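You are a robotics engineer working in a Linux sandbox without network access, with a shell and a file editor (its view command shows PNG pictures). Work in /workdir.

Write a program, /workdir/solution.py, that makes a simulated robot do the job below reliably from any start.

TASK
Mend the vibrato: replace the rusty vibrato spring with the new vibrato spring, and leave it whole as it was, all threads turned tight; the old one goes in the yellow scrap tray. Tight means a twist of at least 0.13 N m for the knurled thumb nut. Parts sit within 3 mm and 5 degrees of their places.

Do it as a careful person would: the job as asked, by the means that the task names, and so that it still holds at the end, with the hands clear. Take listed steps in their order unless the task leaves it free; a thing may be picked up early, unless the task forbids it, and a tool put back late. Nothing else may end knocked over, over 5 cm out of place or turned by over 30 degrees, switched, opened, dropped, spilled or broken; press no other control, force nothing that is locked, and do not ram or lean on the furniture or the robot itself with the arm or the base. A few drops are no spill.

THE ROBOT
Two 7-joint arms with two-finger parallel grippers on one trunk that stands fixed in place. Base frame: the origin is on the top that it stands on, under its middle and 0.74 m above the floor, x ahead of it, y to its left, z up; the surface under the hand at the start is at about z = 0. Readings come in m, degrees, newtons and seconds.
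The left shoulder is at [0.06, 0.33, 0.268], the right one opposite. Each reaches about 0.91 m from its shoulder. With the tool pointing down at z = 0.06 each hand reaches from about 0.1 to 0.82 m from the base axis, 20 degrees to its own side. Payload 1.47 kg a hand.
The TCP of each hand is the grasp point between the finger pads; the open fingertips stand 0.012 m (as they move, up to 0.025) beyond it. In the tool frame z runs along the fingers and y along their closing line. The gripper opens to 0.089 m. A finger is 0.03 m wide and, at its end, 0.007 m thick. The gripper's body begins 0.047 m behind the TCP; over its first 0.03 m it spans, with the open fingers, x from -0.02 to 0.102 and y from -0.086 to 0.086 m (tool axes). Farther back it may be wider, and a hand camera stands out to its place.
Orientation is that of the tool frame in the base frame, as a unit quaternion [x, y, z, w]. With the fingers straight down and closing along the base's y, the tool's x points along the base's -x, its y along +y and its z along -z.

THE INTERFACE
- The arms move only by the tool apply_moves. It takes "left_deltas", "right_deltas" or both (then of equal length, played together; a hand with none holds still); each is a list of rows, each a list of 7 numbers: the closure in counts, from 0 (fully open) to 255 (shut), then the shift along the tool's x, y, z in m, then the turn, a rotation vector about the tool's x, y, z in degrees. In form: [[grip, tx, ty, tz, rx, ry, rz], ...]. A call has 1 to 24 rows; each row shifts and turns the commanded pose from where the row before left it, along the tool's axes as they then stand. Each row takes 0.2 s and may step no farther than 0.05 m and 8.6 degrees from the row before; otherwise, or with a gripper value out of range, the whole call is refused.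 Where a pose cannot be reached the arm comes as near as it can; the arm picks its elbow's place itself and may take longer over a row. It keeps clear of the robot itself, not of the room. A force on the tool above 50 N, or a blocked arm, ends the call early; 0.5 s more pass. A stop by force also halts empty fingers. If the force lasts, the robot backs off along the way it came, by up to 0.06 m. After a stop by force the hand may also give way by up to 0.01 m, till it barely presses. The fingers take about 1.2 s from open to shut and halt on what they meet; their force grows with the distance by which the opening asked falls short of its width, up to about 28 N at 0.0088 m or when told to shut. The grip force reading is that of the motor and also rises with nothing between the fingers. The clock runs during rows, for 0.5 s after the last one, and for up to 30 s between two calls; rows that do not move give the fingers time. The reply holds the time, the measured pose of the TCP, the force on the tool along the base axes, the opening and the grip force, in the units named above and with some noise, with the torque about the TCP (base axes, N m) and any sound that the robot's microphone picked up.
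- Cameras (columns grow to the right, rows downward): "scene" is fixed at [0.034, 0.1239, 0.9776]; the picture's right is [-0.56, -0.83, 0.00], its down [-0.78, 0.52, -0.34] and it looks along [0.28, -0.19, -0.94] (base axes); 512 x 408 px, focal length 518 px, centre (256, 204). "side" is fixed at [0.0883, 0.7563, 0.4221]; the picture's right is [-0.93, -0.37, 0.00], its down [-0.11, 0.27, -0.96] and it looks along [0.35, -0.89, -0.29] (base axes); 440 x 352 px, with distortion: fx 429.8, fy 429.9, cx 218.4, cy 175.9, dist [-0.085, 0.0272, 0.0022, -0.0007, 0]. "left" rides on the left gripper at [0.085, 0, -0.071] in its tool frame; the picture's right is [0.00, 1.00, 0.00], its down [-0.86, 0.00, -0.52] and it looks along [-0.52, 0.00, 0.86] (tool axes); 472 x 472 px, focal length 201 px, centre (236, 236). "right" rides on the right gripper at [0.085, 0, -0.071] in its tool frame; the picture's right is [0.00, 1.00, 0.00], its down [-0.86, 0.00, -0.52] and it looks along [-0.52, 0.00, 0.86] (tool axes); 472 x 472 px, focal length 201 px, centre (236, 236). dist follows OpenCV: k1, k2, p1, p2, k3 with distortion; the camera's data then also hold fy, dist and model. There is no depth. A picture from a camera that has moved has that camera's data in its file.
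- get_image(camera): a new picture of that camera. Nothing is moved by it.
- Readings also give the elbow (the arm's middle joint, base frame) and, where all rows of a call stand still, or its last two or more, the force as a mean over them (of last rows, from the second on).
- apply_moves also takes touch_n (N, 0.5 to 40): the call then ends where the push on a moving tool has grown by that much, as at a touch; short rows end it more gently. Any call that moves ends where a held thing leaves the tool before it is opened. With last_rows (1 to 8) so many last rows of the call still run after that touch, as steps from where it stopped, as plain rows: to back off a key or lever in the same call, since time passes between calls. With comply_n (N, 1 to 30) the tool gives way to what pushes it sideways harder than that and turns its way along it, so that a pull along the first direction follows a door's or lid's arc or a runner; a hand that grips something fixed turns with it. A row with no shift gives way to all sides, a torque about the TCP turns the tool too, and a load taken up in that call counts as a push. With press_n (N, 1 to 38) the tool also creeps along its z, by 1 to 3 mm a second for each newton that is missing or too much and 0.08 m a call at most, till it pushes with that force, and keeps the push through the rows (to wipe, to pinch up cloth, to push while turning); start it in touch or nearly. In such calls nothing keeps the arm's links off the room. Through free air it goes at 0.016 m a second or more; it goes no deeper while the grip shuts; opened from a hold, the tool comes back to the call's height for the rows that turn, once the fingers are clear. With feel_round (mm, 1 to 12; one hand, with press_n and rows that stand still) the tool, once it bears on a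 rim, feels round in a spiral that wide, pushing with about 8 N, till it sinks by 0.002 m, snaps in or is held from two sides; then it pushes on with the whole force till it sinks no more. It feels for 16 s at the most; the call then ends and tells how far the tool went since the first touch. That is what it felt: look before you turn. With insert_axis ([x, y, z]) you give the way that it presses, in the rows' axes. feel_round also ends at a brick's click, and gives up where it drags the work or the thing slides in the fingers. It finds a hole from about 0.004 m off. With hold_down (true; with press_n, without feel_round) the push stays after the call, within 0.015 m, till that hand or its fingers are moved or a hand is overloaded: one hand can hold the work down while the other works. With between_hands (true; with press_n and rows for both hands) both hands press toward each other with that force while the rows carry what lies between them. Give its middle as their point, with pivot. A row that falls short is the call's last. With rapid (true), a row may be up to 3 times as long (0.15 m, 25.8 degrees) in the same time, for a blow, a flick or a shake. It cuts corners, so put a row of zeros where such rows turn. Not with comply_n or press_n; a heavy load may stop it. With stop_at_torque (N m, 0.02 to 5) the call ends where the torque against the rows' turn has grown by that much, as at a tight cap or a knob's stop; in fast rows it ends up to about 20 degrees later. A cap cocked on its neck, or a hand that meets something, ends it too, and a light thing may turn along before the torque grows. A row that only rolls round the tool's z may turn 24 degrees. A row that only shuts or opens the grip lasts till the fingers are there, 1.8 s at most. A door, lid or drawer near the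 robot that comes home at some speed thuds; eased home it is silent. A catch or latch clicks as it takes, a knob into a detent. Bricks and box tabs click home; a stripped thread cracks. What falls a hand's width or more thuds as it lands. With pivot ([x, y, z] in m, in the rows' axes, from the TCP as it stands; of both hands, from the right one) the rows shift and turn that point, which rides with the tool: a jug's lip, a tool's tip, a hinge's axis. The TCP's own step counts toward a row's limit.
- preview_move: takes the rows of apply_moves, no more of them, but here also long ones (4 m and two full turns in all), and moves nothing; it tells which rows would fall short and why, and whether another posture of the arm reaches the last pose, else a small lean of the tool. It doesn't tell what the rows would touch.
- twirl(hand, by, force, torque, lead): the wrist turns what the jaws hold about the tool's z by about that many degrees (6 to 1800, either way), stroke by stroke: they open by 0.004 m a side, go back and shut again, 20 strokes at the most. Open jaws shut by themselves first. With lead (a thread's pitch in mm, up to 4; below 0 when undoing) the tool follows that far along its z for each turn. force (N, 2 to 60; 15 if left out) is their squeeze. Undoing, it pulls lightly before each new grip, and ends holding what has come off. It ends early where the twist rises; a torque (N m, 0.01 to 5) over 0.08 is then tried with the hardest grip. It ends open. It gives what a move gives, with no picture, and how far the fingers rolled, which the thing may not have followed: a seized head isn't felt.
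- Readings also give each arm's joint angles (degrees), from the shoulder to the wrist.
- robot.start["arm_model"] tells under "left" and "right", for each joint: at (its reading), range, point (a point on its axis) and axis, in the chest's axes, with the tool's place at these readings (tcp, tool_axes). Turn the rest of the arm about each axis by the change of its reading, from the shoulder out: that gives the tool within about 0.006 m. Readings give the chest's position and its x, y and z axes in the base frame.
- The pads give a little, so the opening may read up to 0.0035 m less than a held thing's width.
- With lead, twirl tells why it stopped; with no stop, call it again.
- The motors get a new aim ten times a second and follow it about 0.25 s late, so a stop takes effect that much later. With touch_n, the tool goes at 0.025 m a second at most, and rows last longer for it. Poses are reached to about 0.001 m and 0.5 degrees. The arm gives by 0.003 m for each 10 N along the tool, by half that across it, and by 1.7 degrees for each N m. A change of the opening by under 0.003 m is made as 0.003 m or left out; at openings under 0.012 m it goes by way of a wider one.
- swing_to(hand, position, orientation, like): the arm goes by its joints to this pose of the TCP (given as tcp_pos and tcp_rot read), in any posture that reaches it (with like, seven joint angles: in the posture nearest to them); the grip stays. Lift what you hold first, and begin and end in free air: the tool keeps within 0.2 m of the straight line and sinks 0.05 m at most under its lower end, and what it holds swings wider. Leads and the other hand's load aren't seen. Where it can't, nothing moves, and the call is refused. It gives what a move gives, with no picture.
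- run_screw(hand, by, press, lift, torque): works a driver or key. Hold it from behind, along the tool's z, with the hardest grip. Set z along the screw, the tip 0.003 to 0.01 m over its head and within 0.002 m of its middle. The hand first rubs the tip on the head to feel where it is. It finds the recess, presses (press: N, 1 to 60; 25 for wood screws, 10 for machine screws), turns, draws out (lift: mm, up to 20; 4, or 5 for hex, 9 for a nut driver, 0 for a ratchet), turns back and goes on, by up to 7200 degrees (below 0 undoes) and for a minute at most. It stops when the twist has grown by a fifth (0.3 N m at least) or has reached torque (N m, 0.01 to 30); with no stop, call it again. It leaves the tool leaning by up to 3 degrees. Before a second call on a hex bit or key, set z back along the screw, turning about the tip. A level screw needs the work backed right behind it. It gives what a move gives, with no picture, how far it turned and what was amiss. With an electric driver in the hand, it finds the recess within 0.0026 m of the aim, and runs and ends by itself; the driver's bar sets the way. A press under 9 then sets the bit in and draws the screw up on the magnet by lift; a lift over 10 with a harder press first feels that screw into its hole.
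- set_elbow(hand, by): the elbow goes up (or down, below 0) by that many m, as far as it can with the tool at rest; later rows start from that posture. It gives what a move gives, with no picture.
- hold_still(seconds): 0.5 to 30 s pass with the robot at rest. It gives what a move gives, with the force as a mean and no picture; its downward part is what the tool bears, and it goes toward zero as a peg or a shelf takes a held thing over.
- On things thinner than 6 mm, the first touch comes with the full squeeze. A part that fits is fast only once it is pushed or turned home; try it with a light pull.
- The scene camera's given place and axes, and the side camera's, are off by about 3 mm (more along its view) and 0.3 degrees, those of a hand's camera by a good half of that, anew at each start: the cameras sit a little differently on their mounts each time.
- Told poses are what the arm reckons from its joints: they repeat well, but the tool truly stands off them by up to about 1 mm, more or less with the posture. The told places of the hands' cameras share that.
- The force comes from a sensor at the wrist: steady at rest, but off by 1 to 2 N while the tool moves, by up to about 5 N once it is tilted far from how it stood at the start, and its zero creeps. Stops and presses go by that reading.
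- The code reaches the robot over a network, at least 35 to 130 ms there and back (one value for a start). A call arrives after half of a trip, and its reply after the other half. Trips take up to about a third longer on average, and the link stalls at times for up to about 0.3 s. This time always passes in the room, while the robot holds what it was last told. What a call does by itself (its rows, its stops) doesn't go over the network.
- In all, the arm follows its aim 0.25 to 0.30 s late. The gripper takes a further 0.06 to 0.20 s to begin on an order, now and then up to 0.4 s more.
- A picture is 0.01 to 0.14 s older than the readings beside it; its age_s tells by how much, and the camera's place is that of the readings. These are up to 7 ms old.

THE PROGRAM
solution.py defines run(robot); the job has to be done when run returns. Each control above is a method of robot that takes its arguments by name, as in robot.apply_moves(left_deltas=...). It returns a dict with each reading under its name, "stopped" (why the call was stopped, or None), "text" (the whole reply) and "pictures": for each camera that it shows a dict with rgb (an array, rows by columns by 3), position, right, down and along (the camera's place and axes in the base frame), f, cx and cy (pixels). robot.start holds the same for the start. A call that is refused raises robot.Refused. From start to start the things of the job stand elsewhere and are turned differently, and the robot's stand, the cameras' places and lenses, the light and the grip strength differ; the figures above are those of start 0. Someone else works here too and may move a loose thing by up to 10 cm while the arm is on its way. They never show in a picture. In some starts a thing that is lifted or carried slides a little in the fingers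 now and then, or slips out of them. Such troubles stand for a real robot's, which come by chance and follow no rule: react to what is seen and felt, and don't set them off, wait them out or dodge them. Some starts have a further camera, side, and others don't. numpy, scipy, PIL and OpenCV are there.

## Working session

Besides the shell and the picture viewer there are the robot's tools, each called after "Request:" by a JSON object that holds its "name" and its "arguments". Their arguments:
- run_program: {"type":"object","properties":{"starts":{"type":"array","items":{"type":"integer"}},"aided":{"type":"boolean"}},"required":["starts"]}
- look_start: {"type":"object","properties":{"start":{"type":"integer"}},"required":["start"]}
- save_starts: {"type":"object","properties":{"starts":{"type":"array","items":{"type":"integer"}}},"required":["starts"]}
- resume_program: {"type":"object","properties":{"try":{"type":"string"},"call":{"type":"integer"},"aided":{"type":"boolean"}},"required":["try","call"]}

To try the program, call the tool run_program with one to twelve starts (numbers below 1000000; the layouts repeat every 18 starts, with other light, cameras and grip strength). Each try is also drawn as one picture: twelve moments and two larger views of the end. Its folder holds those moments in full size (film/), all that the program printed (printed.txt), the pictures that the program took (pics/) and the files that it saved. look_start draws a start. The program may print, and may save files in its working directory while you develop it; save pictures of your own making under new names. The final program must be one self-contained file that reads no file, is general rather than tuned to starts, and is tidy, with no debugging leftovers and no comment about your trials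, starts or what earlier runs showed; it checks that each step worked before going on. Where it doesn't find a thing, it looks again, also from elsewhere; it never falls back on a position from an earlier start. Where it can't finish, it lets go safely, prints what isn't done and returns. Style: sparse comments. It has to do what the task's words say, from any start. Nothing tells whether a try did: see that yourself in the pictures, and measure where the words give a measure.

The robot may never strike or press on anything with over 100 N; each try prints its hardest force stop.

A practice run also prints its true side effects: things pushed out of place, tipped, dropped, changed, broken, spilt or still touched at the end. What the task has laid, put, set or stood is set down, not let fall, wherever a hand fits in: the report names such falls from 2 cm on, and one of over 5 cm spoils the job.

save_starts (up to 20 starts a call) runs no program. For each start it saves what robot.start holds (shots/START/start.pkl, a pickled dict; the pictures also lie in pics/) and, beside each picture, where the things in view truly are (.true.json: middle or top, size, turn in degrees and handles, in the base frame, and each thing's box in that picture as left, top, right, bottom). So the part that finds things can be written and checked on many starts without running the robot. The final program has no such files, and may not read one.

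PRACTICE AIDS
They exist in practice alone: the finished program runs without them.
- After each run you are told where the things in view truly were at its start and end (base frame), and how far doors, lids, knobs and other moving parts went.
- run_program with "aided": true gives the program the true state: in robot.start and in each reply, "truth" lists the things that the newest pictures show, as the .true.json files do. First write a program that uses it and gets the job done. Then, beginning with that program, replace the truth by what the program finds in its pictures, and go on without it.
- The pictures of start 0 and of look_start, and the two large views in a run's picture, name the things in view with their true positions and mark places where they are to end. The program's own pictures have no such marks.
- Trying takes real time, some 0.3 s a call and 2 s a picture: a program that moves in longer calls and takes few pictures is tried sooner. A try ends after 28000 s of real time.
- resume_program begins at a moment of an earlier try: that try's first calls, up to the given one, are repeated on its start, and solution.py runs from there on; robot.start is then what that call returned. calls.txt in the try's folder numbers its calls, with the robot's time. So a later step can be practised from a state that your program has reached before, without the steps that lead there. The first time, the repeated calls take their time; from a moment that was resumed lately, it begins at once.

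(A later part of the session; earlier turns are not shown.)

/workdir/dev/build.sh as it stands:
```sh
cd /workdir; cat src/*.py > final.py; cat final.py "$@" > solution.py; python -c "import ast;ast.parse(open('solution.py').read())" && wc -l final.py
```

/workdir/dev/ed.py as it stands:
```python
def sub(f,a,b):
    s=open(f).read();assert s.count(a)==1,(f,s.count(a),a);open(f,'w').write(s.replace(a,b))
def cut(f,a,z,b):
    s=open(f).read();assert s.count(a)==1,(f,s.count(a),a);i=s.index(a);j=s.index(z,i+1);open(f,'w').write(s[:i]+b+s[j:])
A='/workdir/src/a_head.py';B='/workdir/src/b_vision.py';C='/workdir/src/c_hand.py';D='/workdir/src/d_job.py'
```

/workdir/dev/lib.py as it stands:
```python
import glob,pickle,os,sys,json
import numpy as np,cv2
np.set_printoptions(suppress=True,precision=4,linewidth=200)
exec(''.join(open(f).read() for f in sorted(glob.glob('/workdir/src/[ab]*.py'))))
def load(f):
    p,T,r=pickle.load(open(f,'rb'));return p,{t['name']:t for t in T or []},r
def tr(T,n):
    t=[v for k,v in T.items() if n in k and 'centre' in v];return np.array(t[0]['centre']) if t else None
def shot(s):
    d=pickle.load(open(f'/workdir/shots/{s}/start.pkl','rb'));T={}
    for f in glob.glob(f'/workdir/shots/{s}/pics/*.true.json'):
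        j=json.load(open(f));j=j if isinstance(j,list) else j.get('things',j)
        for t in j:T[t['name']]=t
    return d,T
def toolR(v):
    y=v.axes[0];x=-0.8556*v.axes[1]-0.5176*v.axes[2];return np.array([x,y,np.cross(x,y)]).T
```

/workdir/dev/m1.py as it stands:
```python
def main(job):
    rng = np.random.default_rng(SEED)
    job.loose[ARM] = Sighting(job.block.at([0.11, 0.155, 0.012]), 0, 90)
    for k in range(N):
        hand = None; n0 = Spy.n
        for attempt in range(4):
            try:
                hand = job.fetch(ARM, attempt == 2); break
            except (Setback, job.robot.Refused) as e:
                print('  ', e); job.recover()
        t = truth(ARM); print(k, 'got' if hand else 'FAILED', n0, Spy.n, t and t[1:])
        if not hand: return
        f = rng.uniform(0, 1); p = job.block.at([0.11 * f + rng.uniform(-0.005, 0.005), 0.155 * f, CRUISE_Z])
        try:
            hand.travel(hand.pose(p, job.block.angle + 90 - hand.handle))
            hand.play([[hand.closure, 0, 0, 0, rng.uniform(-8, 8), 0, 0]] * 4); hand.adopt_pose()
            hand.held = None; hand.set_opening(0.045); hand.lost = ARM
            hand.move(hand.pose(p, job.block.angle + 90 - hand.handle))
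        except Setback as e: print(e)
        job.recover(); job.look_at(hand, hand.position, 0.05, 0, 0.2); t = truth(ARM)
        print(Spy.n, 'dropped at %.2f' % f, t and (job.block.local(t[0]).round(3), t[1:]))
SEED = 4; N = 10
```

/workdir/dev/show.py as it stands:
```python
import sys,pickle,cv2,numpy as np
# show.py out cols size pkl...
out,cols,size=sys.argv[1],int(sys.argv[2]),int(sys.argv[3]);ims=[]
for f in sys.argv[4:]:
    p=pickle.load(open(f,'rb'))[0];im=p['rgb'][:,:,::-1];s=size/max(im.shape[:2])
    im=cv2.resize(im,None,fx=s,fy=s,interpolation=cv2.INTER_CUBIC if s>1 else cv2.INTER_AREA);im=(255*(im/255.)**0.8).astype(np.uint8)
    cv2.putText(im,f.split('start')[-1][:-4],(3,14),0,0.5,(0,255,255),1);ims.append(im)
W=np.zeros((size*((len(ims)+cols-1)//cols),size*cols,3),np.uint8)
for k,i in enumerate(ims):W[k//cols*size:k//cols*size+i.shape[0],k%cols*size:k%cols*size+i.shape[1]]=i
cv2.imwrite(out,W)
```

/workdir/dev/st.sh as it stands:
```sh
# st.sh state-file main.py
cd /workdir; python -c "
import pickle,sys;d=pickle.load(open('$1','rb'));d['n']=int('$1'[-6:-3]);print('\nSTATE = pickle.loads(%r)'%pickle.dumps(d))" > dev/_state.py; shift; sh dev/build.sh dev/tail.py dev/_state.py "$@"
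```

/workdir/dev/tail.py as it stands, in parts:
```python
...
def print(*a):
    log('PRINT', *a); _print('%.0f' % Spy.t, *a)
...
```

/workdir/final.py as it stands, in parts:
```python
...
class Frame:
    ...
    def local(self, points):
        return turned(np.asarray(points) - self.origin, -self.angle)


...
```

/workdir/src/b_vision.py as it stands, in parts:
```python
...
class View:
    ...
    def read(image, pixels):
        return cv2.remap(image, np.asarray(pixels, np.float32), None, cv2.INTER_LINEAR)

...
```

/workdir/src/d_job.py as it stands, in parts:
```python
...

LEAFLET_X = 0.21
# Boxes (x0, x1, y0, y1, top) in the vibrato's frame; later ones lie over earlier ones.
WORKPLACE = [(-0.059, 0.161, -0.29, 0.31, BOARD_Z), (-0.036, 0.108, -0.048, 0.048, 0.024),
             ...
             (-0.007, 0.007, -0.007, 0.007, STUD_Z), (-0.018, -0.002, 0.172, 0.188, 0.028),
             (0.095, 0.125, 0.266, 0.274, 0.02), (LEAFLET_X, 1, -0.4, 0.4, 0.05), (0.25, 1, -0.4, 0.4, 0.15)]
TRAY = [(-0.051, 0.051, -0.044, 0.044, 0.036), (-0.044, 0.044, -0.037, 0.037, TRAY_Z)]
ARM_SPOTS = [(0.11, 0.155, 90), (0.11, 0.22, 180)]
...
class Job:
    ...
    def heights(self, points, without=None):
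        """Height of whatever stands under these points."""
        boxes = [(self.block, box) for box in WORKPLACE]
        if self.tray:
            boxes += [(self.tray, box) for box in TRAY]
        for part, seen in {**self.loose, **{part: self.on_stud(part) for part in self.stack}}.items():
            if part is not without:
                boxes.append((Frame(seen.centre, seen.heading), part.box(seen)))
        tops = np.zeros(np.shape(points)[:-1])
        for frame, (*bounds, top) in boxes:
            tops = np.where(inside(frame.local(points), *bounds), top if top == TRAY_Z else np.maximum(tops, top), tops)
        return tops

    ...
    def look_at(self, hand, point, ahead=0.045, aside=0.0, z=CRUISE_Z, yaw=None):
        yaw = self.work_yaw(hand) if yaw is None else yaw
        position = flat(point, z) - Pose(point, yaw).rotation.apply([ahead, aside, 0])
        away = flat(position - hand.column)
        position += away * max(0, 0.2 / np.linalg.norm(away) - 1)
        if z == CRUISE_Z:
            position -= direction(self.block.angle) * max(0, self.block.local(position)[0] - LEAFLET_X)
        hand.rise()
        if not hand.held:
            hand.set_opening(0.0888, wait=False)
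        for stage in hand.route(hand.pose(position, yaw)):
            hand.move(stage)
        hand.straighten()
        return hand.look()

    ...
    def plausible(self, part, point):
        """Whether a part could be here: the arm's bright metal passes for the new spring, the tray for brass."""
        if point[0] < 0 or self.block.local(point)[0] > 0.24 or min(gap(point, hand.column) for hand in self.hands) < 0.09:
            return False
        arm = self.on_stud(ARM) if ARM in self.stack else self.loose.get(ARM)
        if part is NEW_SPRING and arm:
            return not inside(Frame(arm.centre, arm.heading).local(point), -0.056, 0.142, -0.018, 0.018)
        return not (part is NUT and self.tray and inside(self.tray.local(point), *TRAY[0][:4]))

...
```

```bash
cd /workdir && cat > /tmp/c.py <<'E'
exec(open('/workdir/dev/lib.py').read())
for s in range(18):
    d,T=shot(s);t=T.get('vibrato leaflet');n=T.get('knurled thumb nut')
    if t and n: print(s,(np.array(t['centre'])-n['centre']).round(3)[:2],n['centre'][:2],t['size'],t['yaw'],t['tilt'],t.get('foot_top_z'), (np.array(T['yellow scrap tray']['centre'])-n['centre']).round(3)[:2])
E
python /tmp/c.py; cd runs/024_start41; python ../../dev/show.py ../../v.png 3 472 $(ls *.pkl | awk -F_ '$1>=119' | head -4 | tail -3)
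```

```text
0 [0.326 0.038] [0.282, 0.03] [0.42, 0.193, 0.265] -85.0 0 [0.0, 0.265] [ 0.021 -0.235]
1 [0.336 0.047] [0.232, 0.03] [0.42, 0.193, 0.265] -89.0 0 [0.0, 0.265] [ 0.021 -0.235]
2 [0.341 0.038] [0.282, 0.08] [0.42, 0.193, 0.265] -91.0 0 [0.0, 0.265] [ 0.021 -0.235]
3 [0.323 0.047] [0.232, -0.02] [0.42, 0.193, 0.265] -90.0 0 [0.0, 0.265] [ 0.021 -0.235]
4 [ 0.339 -0.071] [0.182, 0.03] [0.42, 0.193, 0.265] -91.0 0 [0.0, 0.265] [ 0.021 -0.235]
5 [0.327 0.013] [0.282, 0.08] [0.42, 0.193, 0.265] -86.0 0 [0.0, 0.265] [ 0.021 -0.235]
6 [0.323 0.04 ] [0.282, 0.03] [0.42, 0.193, 0.265] -94.0 0 [0.0, 0.265] [ 0.021 -0.235]
7 [0.326 0.001] [0.282, 0.08] [0.42, 0.193, 0.265] -85.0 0 [0.0, 0.265] [ 0.021 -0.235]
8 [ 0.333 -0.106] [0.282, 0.08] [0.42, 0.193, 0.265] -88.0 0 [0.0, 0.265] [-0.018 -0.24 ]
9 [ 0.327 -0.071] [0.282, 0.08] [0.42, 0.193, 0.265] -95.0 0 [0.0, 0.265] [ 0.033 -0.231]
10 [0.33  0.047] [0.282, 0.08] [0.42, 0.193, 0.265] -91.0 0 [0.0, 0.265] [ 0.021 -0.235]
11 [0.32  0.039] [0.282, 0.08] [0.42, 0.193, 0.265] -81.0 0 [0.0, 0.265] [ 0.021 -0.235]
12 [0.334 0.015] [0.282, 0.08] [0.42, 0.193, 0.265] -89.0 0 [0.0, 0.265] [ 0.021 -0.235]
13 [ 0.321 -0.091] [0.282, 0.08] [0.42, 0.193, 0.265] -88.0 0 [0.0, 0.265] [ 0.021 -0.235]
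14 [0.333 0.044] [0.282, -0.02] [0.42, 0.193, 0.265] -91.0 0 [0.0, 0.265] [ 0.021 -0.235]
15 [0.343 0.023] [0.282, 0.08] [0.42, 0.193, 0.265] -88.0 0 [0.0, 0.265] [-0.024 -0.243]
16 [0.337 0.016] [0.282, 0.08] [0.42, 0.193, 0.265] -87.0 0 [0.0, 0.265] [-0.047 -0.233]
17 [0.324 0.003] [0.282, 0.08] [0.42, 0.193, 0.265] -93.0 0 [0.0, 0.265] [ 0.021 -0.235]
```

View /workdir/v.png

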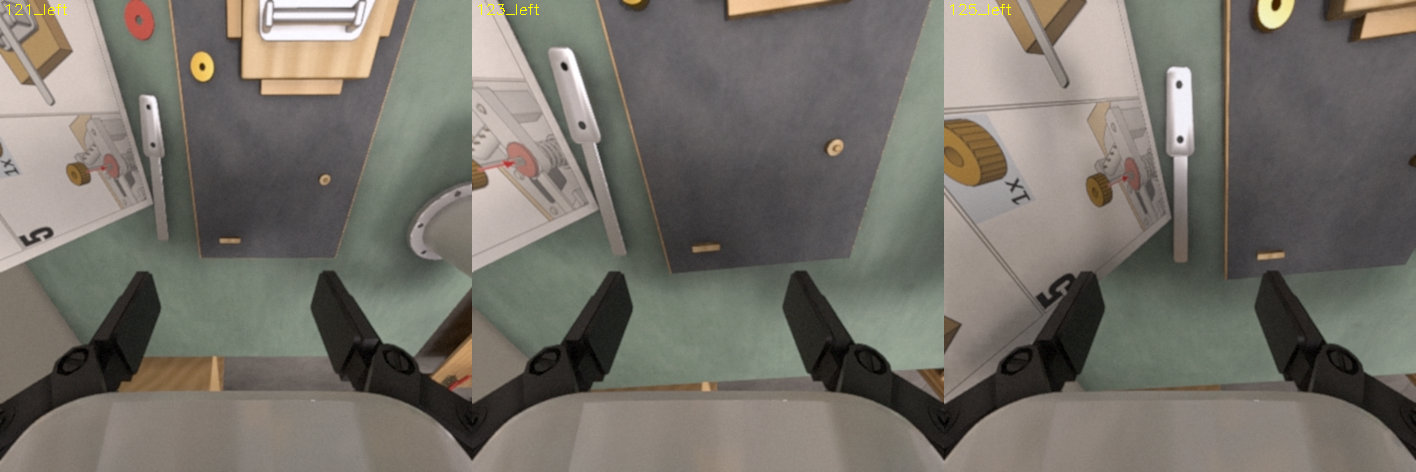

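```bash
cd /workdir && cat > /tmp/e.py <<'E'
exec(open('dev/ed.py').read())
sub(D,"(0.095, 0.125, 0.266, 0.274, 0.02), (LEAFLET_X, 1, -0.4, 0.4, 0.05), (0.25, 1, -0.4, 0.4, 0.15)]","(0.095, 0.125, 0.266, 0.274, 0.02)]")
sub(D,"LEAFLET_X = 0.21\n","")
sub(D,"TRAY = [(","LEAFLET_X, LEAFLET_SLOPE = 0.228, 1.4\nTRAY = [(")
sub(D,"self.block.local(position)[0] - LEAFLET_X)","self.block.local(position)[0] - LEAFLET_X + 0.02)")
sub(D,"        tops = np.zeros(np.shape(points)[:-1])\n","        tops = np.maximum(0, LEAFLET_SLOPE * (self.block.local(points)[..., 0] - LEAFLET_X))\n")
sub(D,"self.block.local(point)[0] > 0.24 or","self.block.local(point)[0] > LEAFLET_X + 0.015 or")
E
python /tmp/e.py; sh dev/st.sh runs/021_start41/state_064.st dev/m1.py
```

```text
1288 final.py
```

Request:
{"name": "resume_program", "arguments": {"try": "021_start41", "call": 64, "aided": true}}

```text
start 41: the program ran to its end; ended at 826 s after 320 calls; force stops 0; side effects: none; picture: runs/025_start41/film.png
truly, at the start (base frame, m): new vibrato spring middle [0.336, -0.076, 0.025], turned 45.0 degrees; vibrato arm middle [0.282, 0.123, 0.066], turned -90.0 degrees; fibre washer middle [0.282, 0.08, 0.072], turned -90.0 degrees; knurled thumb nut middle [0.282, 0.08, 0.079], turned -90.0 degrees; rusty vibrato spring middle [0.282, 0.08, 0.048], turned -90.0 degrees; scrap tray top [0.303, -0.155, 0.016], turned -90.0 degrees; yellow scrap tray middle [0.303, -0.155, 0.024], turned -90.0 degrees; vibrato leaflet middle [0.609, 0.093, 0.133], turned -86.0 degrees; vibrato tailpiece middle [0.318, 0.08, 0.048], turned -90.0 degrees; grey work board middle [0.333, 0.09, 0.012], turned -90.0 degrees
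truly, at the end (base frame, m): new vibrato spring middle [0.336, -0.076, 0.025], turned 45.0 degrees; vibrato arm middle [0.312, 0.147, 0.048], turned -90.0 degrees; fibre washer middle [0.474, 0.114, 0.002], turned -118.0 degrees; knurled thumb nut middle [0.416, 0.151, 0.018], turned 91.0 degrees; rusty vibrato spring middle [0.282, 0.081, 0.049], turned -90.0 degrees; scrap tray top [0.303, -0.155, 0.016], turned -90.0 degrees; vibrato tailpiece middle [0.317, 0.081, 0.048], turned -90.0 degrees; grey work board middle [0.333, 0.09, 0.012], turned -90.0 degrees; yellow scrap tray middle [0.303, -0.155, 0.024], turned -90.0 degrees; vibrato leaflet middle [0.609, 0.093, 0.133], turned -86.0 degrees; polishing cloth middle [0.196, -0.48, 0.018], its own corners [[0.13, -0.416, 0.001], [0.102, -0.496, 0.023], [0.252, -0.476, 0.001], [0.221, -0.374, 0.001]], 25% lying open; folded red t-shirt middle [0.172, -0.742, 0.029], turned -89.0 degrees; folded red t-shirt middle [0.179, -0.739, 0.009], turned -91.0 degrees
361    the grip missed the vibrato arm
382 0 got 64 114 (-84.0, 0)
388 120 dropped at 0.94 (array([0.163, 0.156, 0.013]), (-113.0, 168))
490 1 got 120 177 (-91.0, 0)
496 183 dropped at 0.08 (array([0.041, 0.018, 0.051]), (-109.0, 5))
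554 2 got 183 212 (-90.0, 0)
560 218 dropped at 0.80 (array([0.114, 0.123, 0.017]), (-90.0, 0))
578 3 got 218 230 (-90.0, 0)
584 236 dropped at 0.54 (array([0.061, 0.09 , 0.042]), (-91.0, 14))
630 4 got 236 265 (-90.0, 0)
637 271 dropped at 0.43 (array([0.034, 0.081, 0.044]), (-99.0, 15))
682 5 got 271 300 (-90.0, 0)
689 306 dropped at 0.37 (array([0.045, 0.064, 0.048]), (-85.0, 16))
738 6 got 306 335 (-90.0, 0)
745 341 dropped at 0.18 (array([0.031, 0.024, 0.052]), (-90.0, 6))
773    the fingers met something on their way to the vibrato arm
785    the fingers met something on their way to the vibrato arm
803    the fingers met something on their way to the vibrato arm
824    the fingers met something on their way to the vibrato arm
826 7 FAILED 341 384 (-90.0, 6)
```

```bash
cd /workdir && wc -l src/*.py && cat src/a_head.py && cat dev/build.sh dev/st.sh dev/m1.py dev/m_drop.py dev/tail.py
```

```text
  138 src/a_head.py
  420 src/b_vision.py
  201 src/c_hand.py
  529 src/d_job.py
 1288 total
"""Replace the rusty spring of a guitar vibrato and put the vibrato together again."""
from dataclasses import dataclass
from itertools import chain, islice, permutations, product

import cv2
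import numpy as np
from scipy.spatial.transform import Rotation

UP = np.array([0.0, 0.0, 1.0])
BOARD_Z, BLOCK_Z, PLATE_Z, STUD_Z, TRAY_Z = 0.012, 0.029, 0.034, 0.084, 0.016
CRUISE_Z = 0.132    # at this height of the TCP a held part clears the stud
TIP = 0.025         # from the TCP to the tips of the nearly shut fingers


class Setback(Exception):
    """A step went wrong, but another attempt may mend it."""


class Unfinished(Exception):
    """The job cannot go on."""


# ---------------------------------------------------------------- geometry

def flat(point, z=0.0):
    return np.array([point[0], point[1], z])


def gap(a, b):
    return float(np.hypot(a[0] - b[0], a[1] - b[1]))


def wrap(angle):
    return (angle + 180) % 360 - 180


def ramp(value, low, high):
    return np.clip((value - low) / (high - low), 0, 1)


def bearing(vector):
    return float(np.degrees(np.arctan2(vector[1], vector[0])))


def direction(heading, lean=90.0):
    heading, lean = np.radians(heading), np.radians(lean)
    return np.array([np.sin(lean) * np.cos(heading), np.sin(lean) * np.sin(heading), np.cos(lean)])


def turned(points, angle):
    c, s = np.cos(np.radians(angle)), np.sin(np.radians(angle))
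    return np.asarray(points, float) @ np.array([[c, s, 0], [-s, c, 0], [0, 0, 1]])


def inside(points, x0, x1, y0, y1):
    return (points[..., 0] > x0) & (points[..., 0] < x1) & (points[..., 1] > y0) & (points[..., 1] < y1)


def grid_round(centre, half, z, cell=0.002):
    span = np.arange(-round(half / cell), round(half / cell) + 1) * cell
    x, y = np.meshgrid(centre[0] + span, centre[1] + span, indexing="ij")
    return np.stack([x, y, np.full_like(x, z)], -1)


def polygon(corners, z, spacing=0.003):
    """Points and tangents along a closed outline."""
    corners = np.array([[x, y, z] for x, y in corners])
    points, tangents = [], []
    for a, b in zip(corners, np.roll(corners, -1, axis=0)):
        length = np.linalg.norm(b - a)
        share = np.arange(spacing, length - spacing / 2, spacing) / length
        points.append(a + share[:, None] * (b - a))
        tangents.append(np.tile((b - a) / length, (len(share), 1)))
    return np.vstack(points), np.vstack(tangents)


def rectangle(x0, x1, y0, y1, z, spacing=0.003):
    return polygon([(x0, y0), (x1, y0), (x1, y1), (x0, y1)], z, spacing)


def circle(centre, radius, axis=UP, count=24):
    u = np.cross(axis, [0.6, 0.8, 0.0] if abs(axis[2]) > 0.7 else UP)
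    u = u / np.linalg.norm(u)
    angle = np.linspace(0, 2 * np.pi, count, endpoint=False)[:, None]
    spokes = np.cos(angle) * u + np.sin(angle) * np.cross(axis, u)
    return centre + radius * spokes, np.cross(axis, spokes)


def joined(*curves):
    return tuple(np.vstack(column) for column in zip(*curves))


def climb(score, start, steps, halvings=4):
    """Pattern search for the nearest maximum."""
    best, steps = np.array(start, float), np.array(steps, float)
    top = score(best)
    for _ in range(halvings):
        for _ in range(12):
            before = top
            for step in np.diag(steps)[steps > 0]:
                for trial in (best + step, best - step):
                    value = score(trial)
                    if value > top:
                        best, top = trial, value
                        break
            if top == before:
                break
        steps = steps / 2
    return best, float(top)


@dataclass
class Frame:
    """A place and a turn about the vertical."""
    origin: np.ndarray
    angle: float

    def at(self, local):
        return self.origin + turned(local, self.angle)

    def local(self, points):
        return turned(np.asarray(points) - self.origin, -self.angle)


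@dataclass
class Pose:
    """A pose of the tool: at tilt 0 it points down, and a positive tilt lowers its camera."""
    position: np.ndarray
    yaw: float
    tilt: float = 0.0

    @property
    def rotation(self):
        return Rotation.from_euler("ZY", [self.yaw, 180 - self.tilt], degrees=True)

    def at_height(self, z):
        return Pose(flat(self.position, z), self.yaw, self.tilt)

cd /workdir; cat src/*.py > final.py; cat final.py "$@" > solution.py; python -c "import ast;ast.parse(open('solution.py').read())" && wc -l final.py
# st.sh state-file main.py
cd /workdir; python -c "
import pickle,sys;d=pickle.load(open('$1','rb'));d['n']=int('$1'[-6:-3]);print('\nSTATE = pickle.loads(%r)'%pickle.dumps(d))" > dev/_state.py; shift; sh dev/build.sh dev/tail.py dev/_state.py "$@"
def main(job):
    rng = np.random.default_rng(SEED)
    job.loose[ARM] = Sighting(job.block.at([0.11, 0.155, 0.012]), 0, 90)
    for k in range(N):
        hand = None; n0 = Spy.n
        for attempt in range(4):
            try:
                hand = job.fetch(ARM, attempt == 2); break
            except (Setback, job.robot.Refused) as e:
                print('  ', e); job.recover()
        t = truth(ARM); print(k, 'got' if hand else 'FAILED', n0, Spy.n, t and t[1:])
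        if not hand: return
        f = rng.uniform(0, 1); p = job.block.at([0.11 * f + rng.uniform(-0.005, 0.005), 0.155 * f, CRUISE_Z])
        try:
            hand.travel(hand.pose(p, job.block.angle + 90 - hand.handle))
            hand.play([[hand.closure, 0, 0, 0, rng.uniform(-8, 8), 0, 0]] * 4); hand.adopt_pose()
            hand.held = None; hand.set_opening(0.045); hand.lost = ARM
            hand.move(hand.pose(p, job.block.angle + 90 - hand.handle))
        except Setback as e: print(e)
        job.recover(); job.look_at(hand, hand.position, 0.05, 0, 0.2); t = truth(ARM)
        print(Spy.n, 'dropped at %.2f' % f, t and (job.block.local(t[0]).round(3), t[1:]))
SEED = 4; N = 10

def toss(job, hand, rng, part, box):
    p = job.block.at([rng.uniform(*box[:2]), rng.uniform(*box[2:]), CRUISE_Z])
    tilt = rng.choice([0, -15, -30, -45]); yaw = job.work_yaw(hand) + rng.uniform(-50, 50)
    try:
        hand.travel(hand.pose(p, yaw, tilt)); hand.held = None; hand.set_opening(0.045); hand.lost = part
    except Setback as e: print(e)
    job.recover(); hand.move(hand.pose(hand.position, yaw)); job.robot.hold_still(seconds=1.5)
    return p
def drops(job, part, box, n, seed):
    rng = np.random.default_rng(seed); hand = None
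    for k in range(n):
        t0 = Spy.t; n0 = Spy.n
        for attempt in range(4):
            try:
                hand = job.fetch(part, attempt == 2); break
            except (Setback, job.robot.Refused) as e:
                print('  ', e); job.recover(); hand = None
        print(k, 'got' if hand else 'FAILED', 'calls', n0, Spy.n)
        if not hand: return
        toss(job, hand, rng, part, box)
        job.look_at(hand, hand.position, 0.05, 0, 0.2); t = truth(part)
        print('   landed', t and (job.block.local(t[0]).round(3), t[1:]))


# ======== development only
import pickle, time as _time, traceback
np.set_printoptions(suppress=True, precision=4, linewidth=200)
_LOG = open('log.txt', 'w')
def log(*a): _print(*a, file=_LOG, flush=True)
_print = print
def print(*a):
    log('PRINT', *a); _print('%.0f' % Spy.t, *a)
class Spy:
    T = {}; n = 0; t = 0; hook = None
    def __init__(s, robot): s.r = robot; s.start = robot.start; s.Refused = robot.Refused
    def __getattr__(s, name):
        def f(**k):
            if s.hook: s.hook(name, k)
            r = getattr(s.r, name)(**k); Spy.n += 1
            if r.get('truth'): Spy.T = {t['name']: t for t in r['truth']}
            if name == 'get_image':
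                p = r['pictures'][k['camera']]; nm = '%03d_%s' % (Spy.n, k['camera'])
                q = dict(p); h = getattr(Spy.job, k['camera'], None) if k['camera'] != 'scene' else None
                if h: q['position'] = np.array(p['position']) - h.rotation.apply(h.lens_error)
                pickle.dump((q, r.get('truth'), {}), open(nm + '.pkl', 'wb')); log(Spy.n, '   pic', nm)
            elif name == 'preview_move':
                if 'short' in r['text']: log(Spy.n, '   preview', r['text'][:130])
            else:
                h = k.get('hand') or ('left' if 'left_deltas' in k else 'right'); Spy.t = r['time_s']
                ex = [l[:110] for l in r['text'].split('\n') if not l.startswith(('left_', 'right_', 'chest', 'time_s', 'left joints', 'right joints', 'stopped', 'stops so far'))]
                o = {a: b for a, b in k.items() if a in ('touch_n', 'press_n', 'by')}
                log(Spy.n, '  ', h[0], r['time_s'], name[:5], len(k.get(h + '_deltas', [])), o or '', r[h + '_tcp_pos'], 'Fz', r[h + '_contact_force'][2], 'op', r[h + '_opening'], 'J', [int(j) for j in r[h + '_joint angles']], (r['stopped'] or '').replace('the force on the tool changed by as much as was asked', 'TOUCH')[:85], ex or '')
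            return r
        return f
KEY = {NUT: 'knurled thumb nut', WASHER: 'fibre washer', ARM: 'vibrato arm', OLD_SPRING: 'rusty vibrato spring', NEW_SPRING: 'new vibrato spring'}
def truth(part):
    t = Spy.T.get(KEY[part])
    if not t: return None
    c = np.array(t['centre'])
    if part is ARM: c = c + 0.043 * direction(t['yaw'], 90 - (t['tilt'] if t['tilt'] < 30 else 0))
    return c, t['yaw'], t['tilt']
def _show(x):
    if isinstance(x, (Hand, Part)): return x.name
    if isinstance(x, tuple): return [_show(i) for i in x]
    if isinstance(x, Sighting): return 'S(%s lean %.0f head %.1f q %.2f%s)' % (x.centre, x.lean, x.heading, x.quality, ' roll %.0f' % x.roll if x.roll else '')
    if isinstance(x, Pose): return 'P(%s %.0f %.0f)' % (x.position, x.yaw, x.tilt)
    if isinstance(x, (View, list)): return ''
    if isinstance(x, float): return round(x, 4)
    return x
def _wrap(name):
    f = getattr(Job, name)
    def g(self, *a, **k):
        if name not in ('choose', 'register', 'stack_height', 'find_tray'): log('>', name, *[_show(x) for x in a if name != 'choose'], _time.strftime('%M:%S'))
        r = f(self, *a, **k); ex = ''
        if name == 'inspect':
            if a[1] is ARM and r: log('   fits', [round(q, 3) for p, q in ARM.fits])
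            t = truth(a[1]); ex = t and ('truth', t, 'err', r and ((r.centre - t[0]) * 1e3).round(1))
        if name in ('register', 'calibrate', 'find_block'):
            t = Spy.T.get('vibrato tailpiece'); ex = (self.block.origin, round(self.block.angle, 2), t and (t['centre'], t['yaw']))
            if name == 'calibrate': ex += (a[0].lens_error * 1e3,)
            if name == 'register' and a[0].held and truth(a[0].held):
                h = a[0]; t = truth(h.held); ex += ('in hand', (h.rotation.inv().apply(t[0] - h.position) * 1e3).round(1), t[1:], 'thought', (h.offset * 1e3).round(1))
        if name == 'find_tray': t = Spy.T.get('yellow scrap tray'); ex = (self.tray, t and (t['centre'], t['yaw']))
        if r is not None or ex: log('<', name, _show(r), ex)
        return r
    setattr(Job, name, g)
for _n in 'find_block calibrate register find_tray inspect choose grasp take_from_stud set_down stack_height seat put_on_stud tighten recover turn_over topple'.split(): _wrap(_n)
PARTS = {p.name: p for p in KEY}
def dump(job):
    fr = lambda f: f and (f.origin.tolist(), float(f.angle))
    d = dict(scrapped=job.scrapped, block=fr(job.block), tray=fr(job.tray), stack={p.name: z for p, z in job.stack.items()},
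             loose={p.name: (s.centre.tolist(), s.lean, s.heading, s.quality) for p, s in job.loose.items()},
             hands=[(h.lens_error.tolist(), h.closure, h.resting) for h in job.hands], model=job.robot.start['arm_model'])
    pickle.dump(d, open('state_%03d.st' % Spy.n, 'wb')); log('STATE', Spy.n)
def restore(job, d):
    fr = lambda f: f and Frame(np.array(f[0]), f[1])
    job.block, job.tray = fr(d['block']), fr(d['tray']); job.stack = {PARTS[n]: z for n, z in d['stack'].items()}
    job.loose = {PARTS[n]: Sighting(np.array(s[0]), *s[1:]) for n, s in d['loose'].items()}
    job.prepared = True; job.scrapped = d.get('scrapped', OLD_SPRING not in job.stack)
    for h, (e, c, r) in zip(job.hands, d['hands']): h.lens_error, h.closure, h.resting = np.array(e), c, r
_next = Job.next_step
def next_step(self):
    if self.prepared and getattr(Spy, 'dumped', 0) != Spy.n: dump(self); Spy.dumped = Spy.n
    return _next(self)
Job.next_step = next_step
STATE = None
def main(job): job.run()
def run(robot):
    if STATE: robot.start.setdefault('arm_model', STATE['model']); Spy.n = STATE['n']
    Spy.job = Job(Spy(robot)); t0 = _time.time()
    if STATE: restore(Spy.job, STATE)
    try: main(Spy.job); log('REAL', _time.time() - t0, _time.process_time())
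    except Exception: log(traceback.format_exc()); raise
```

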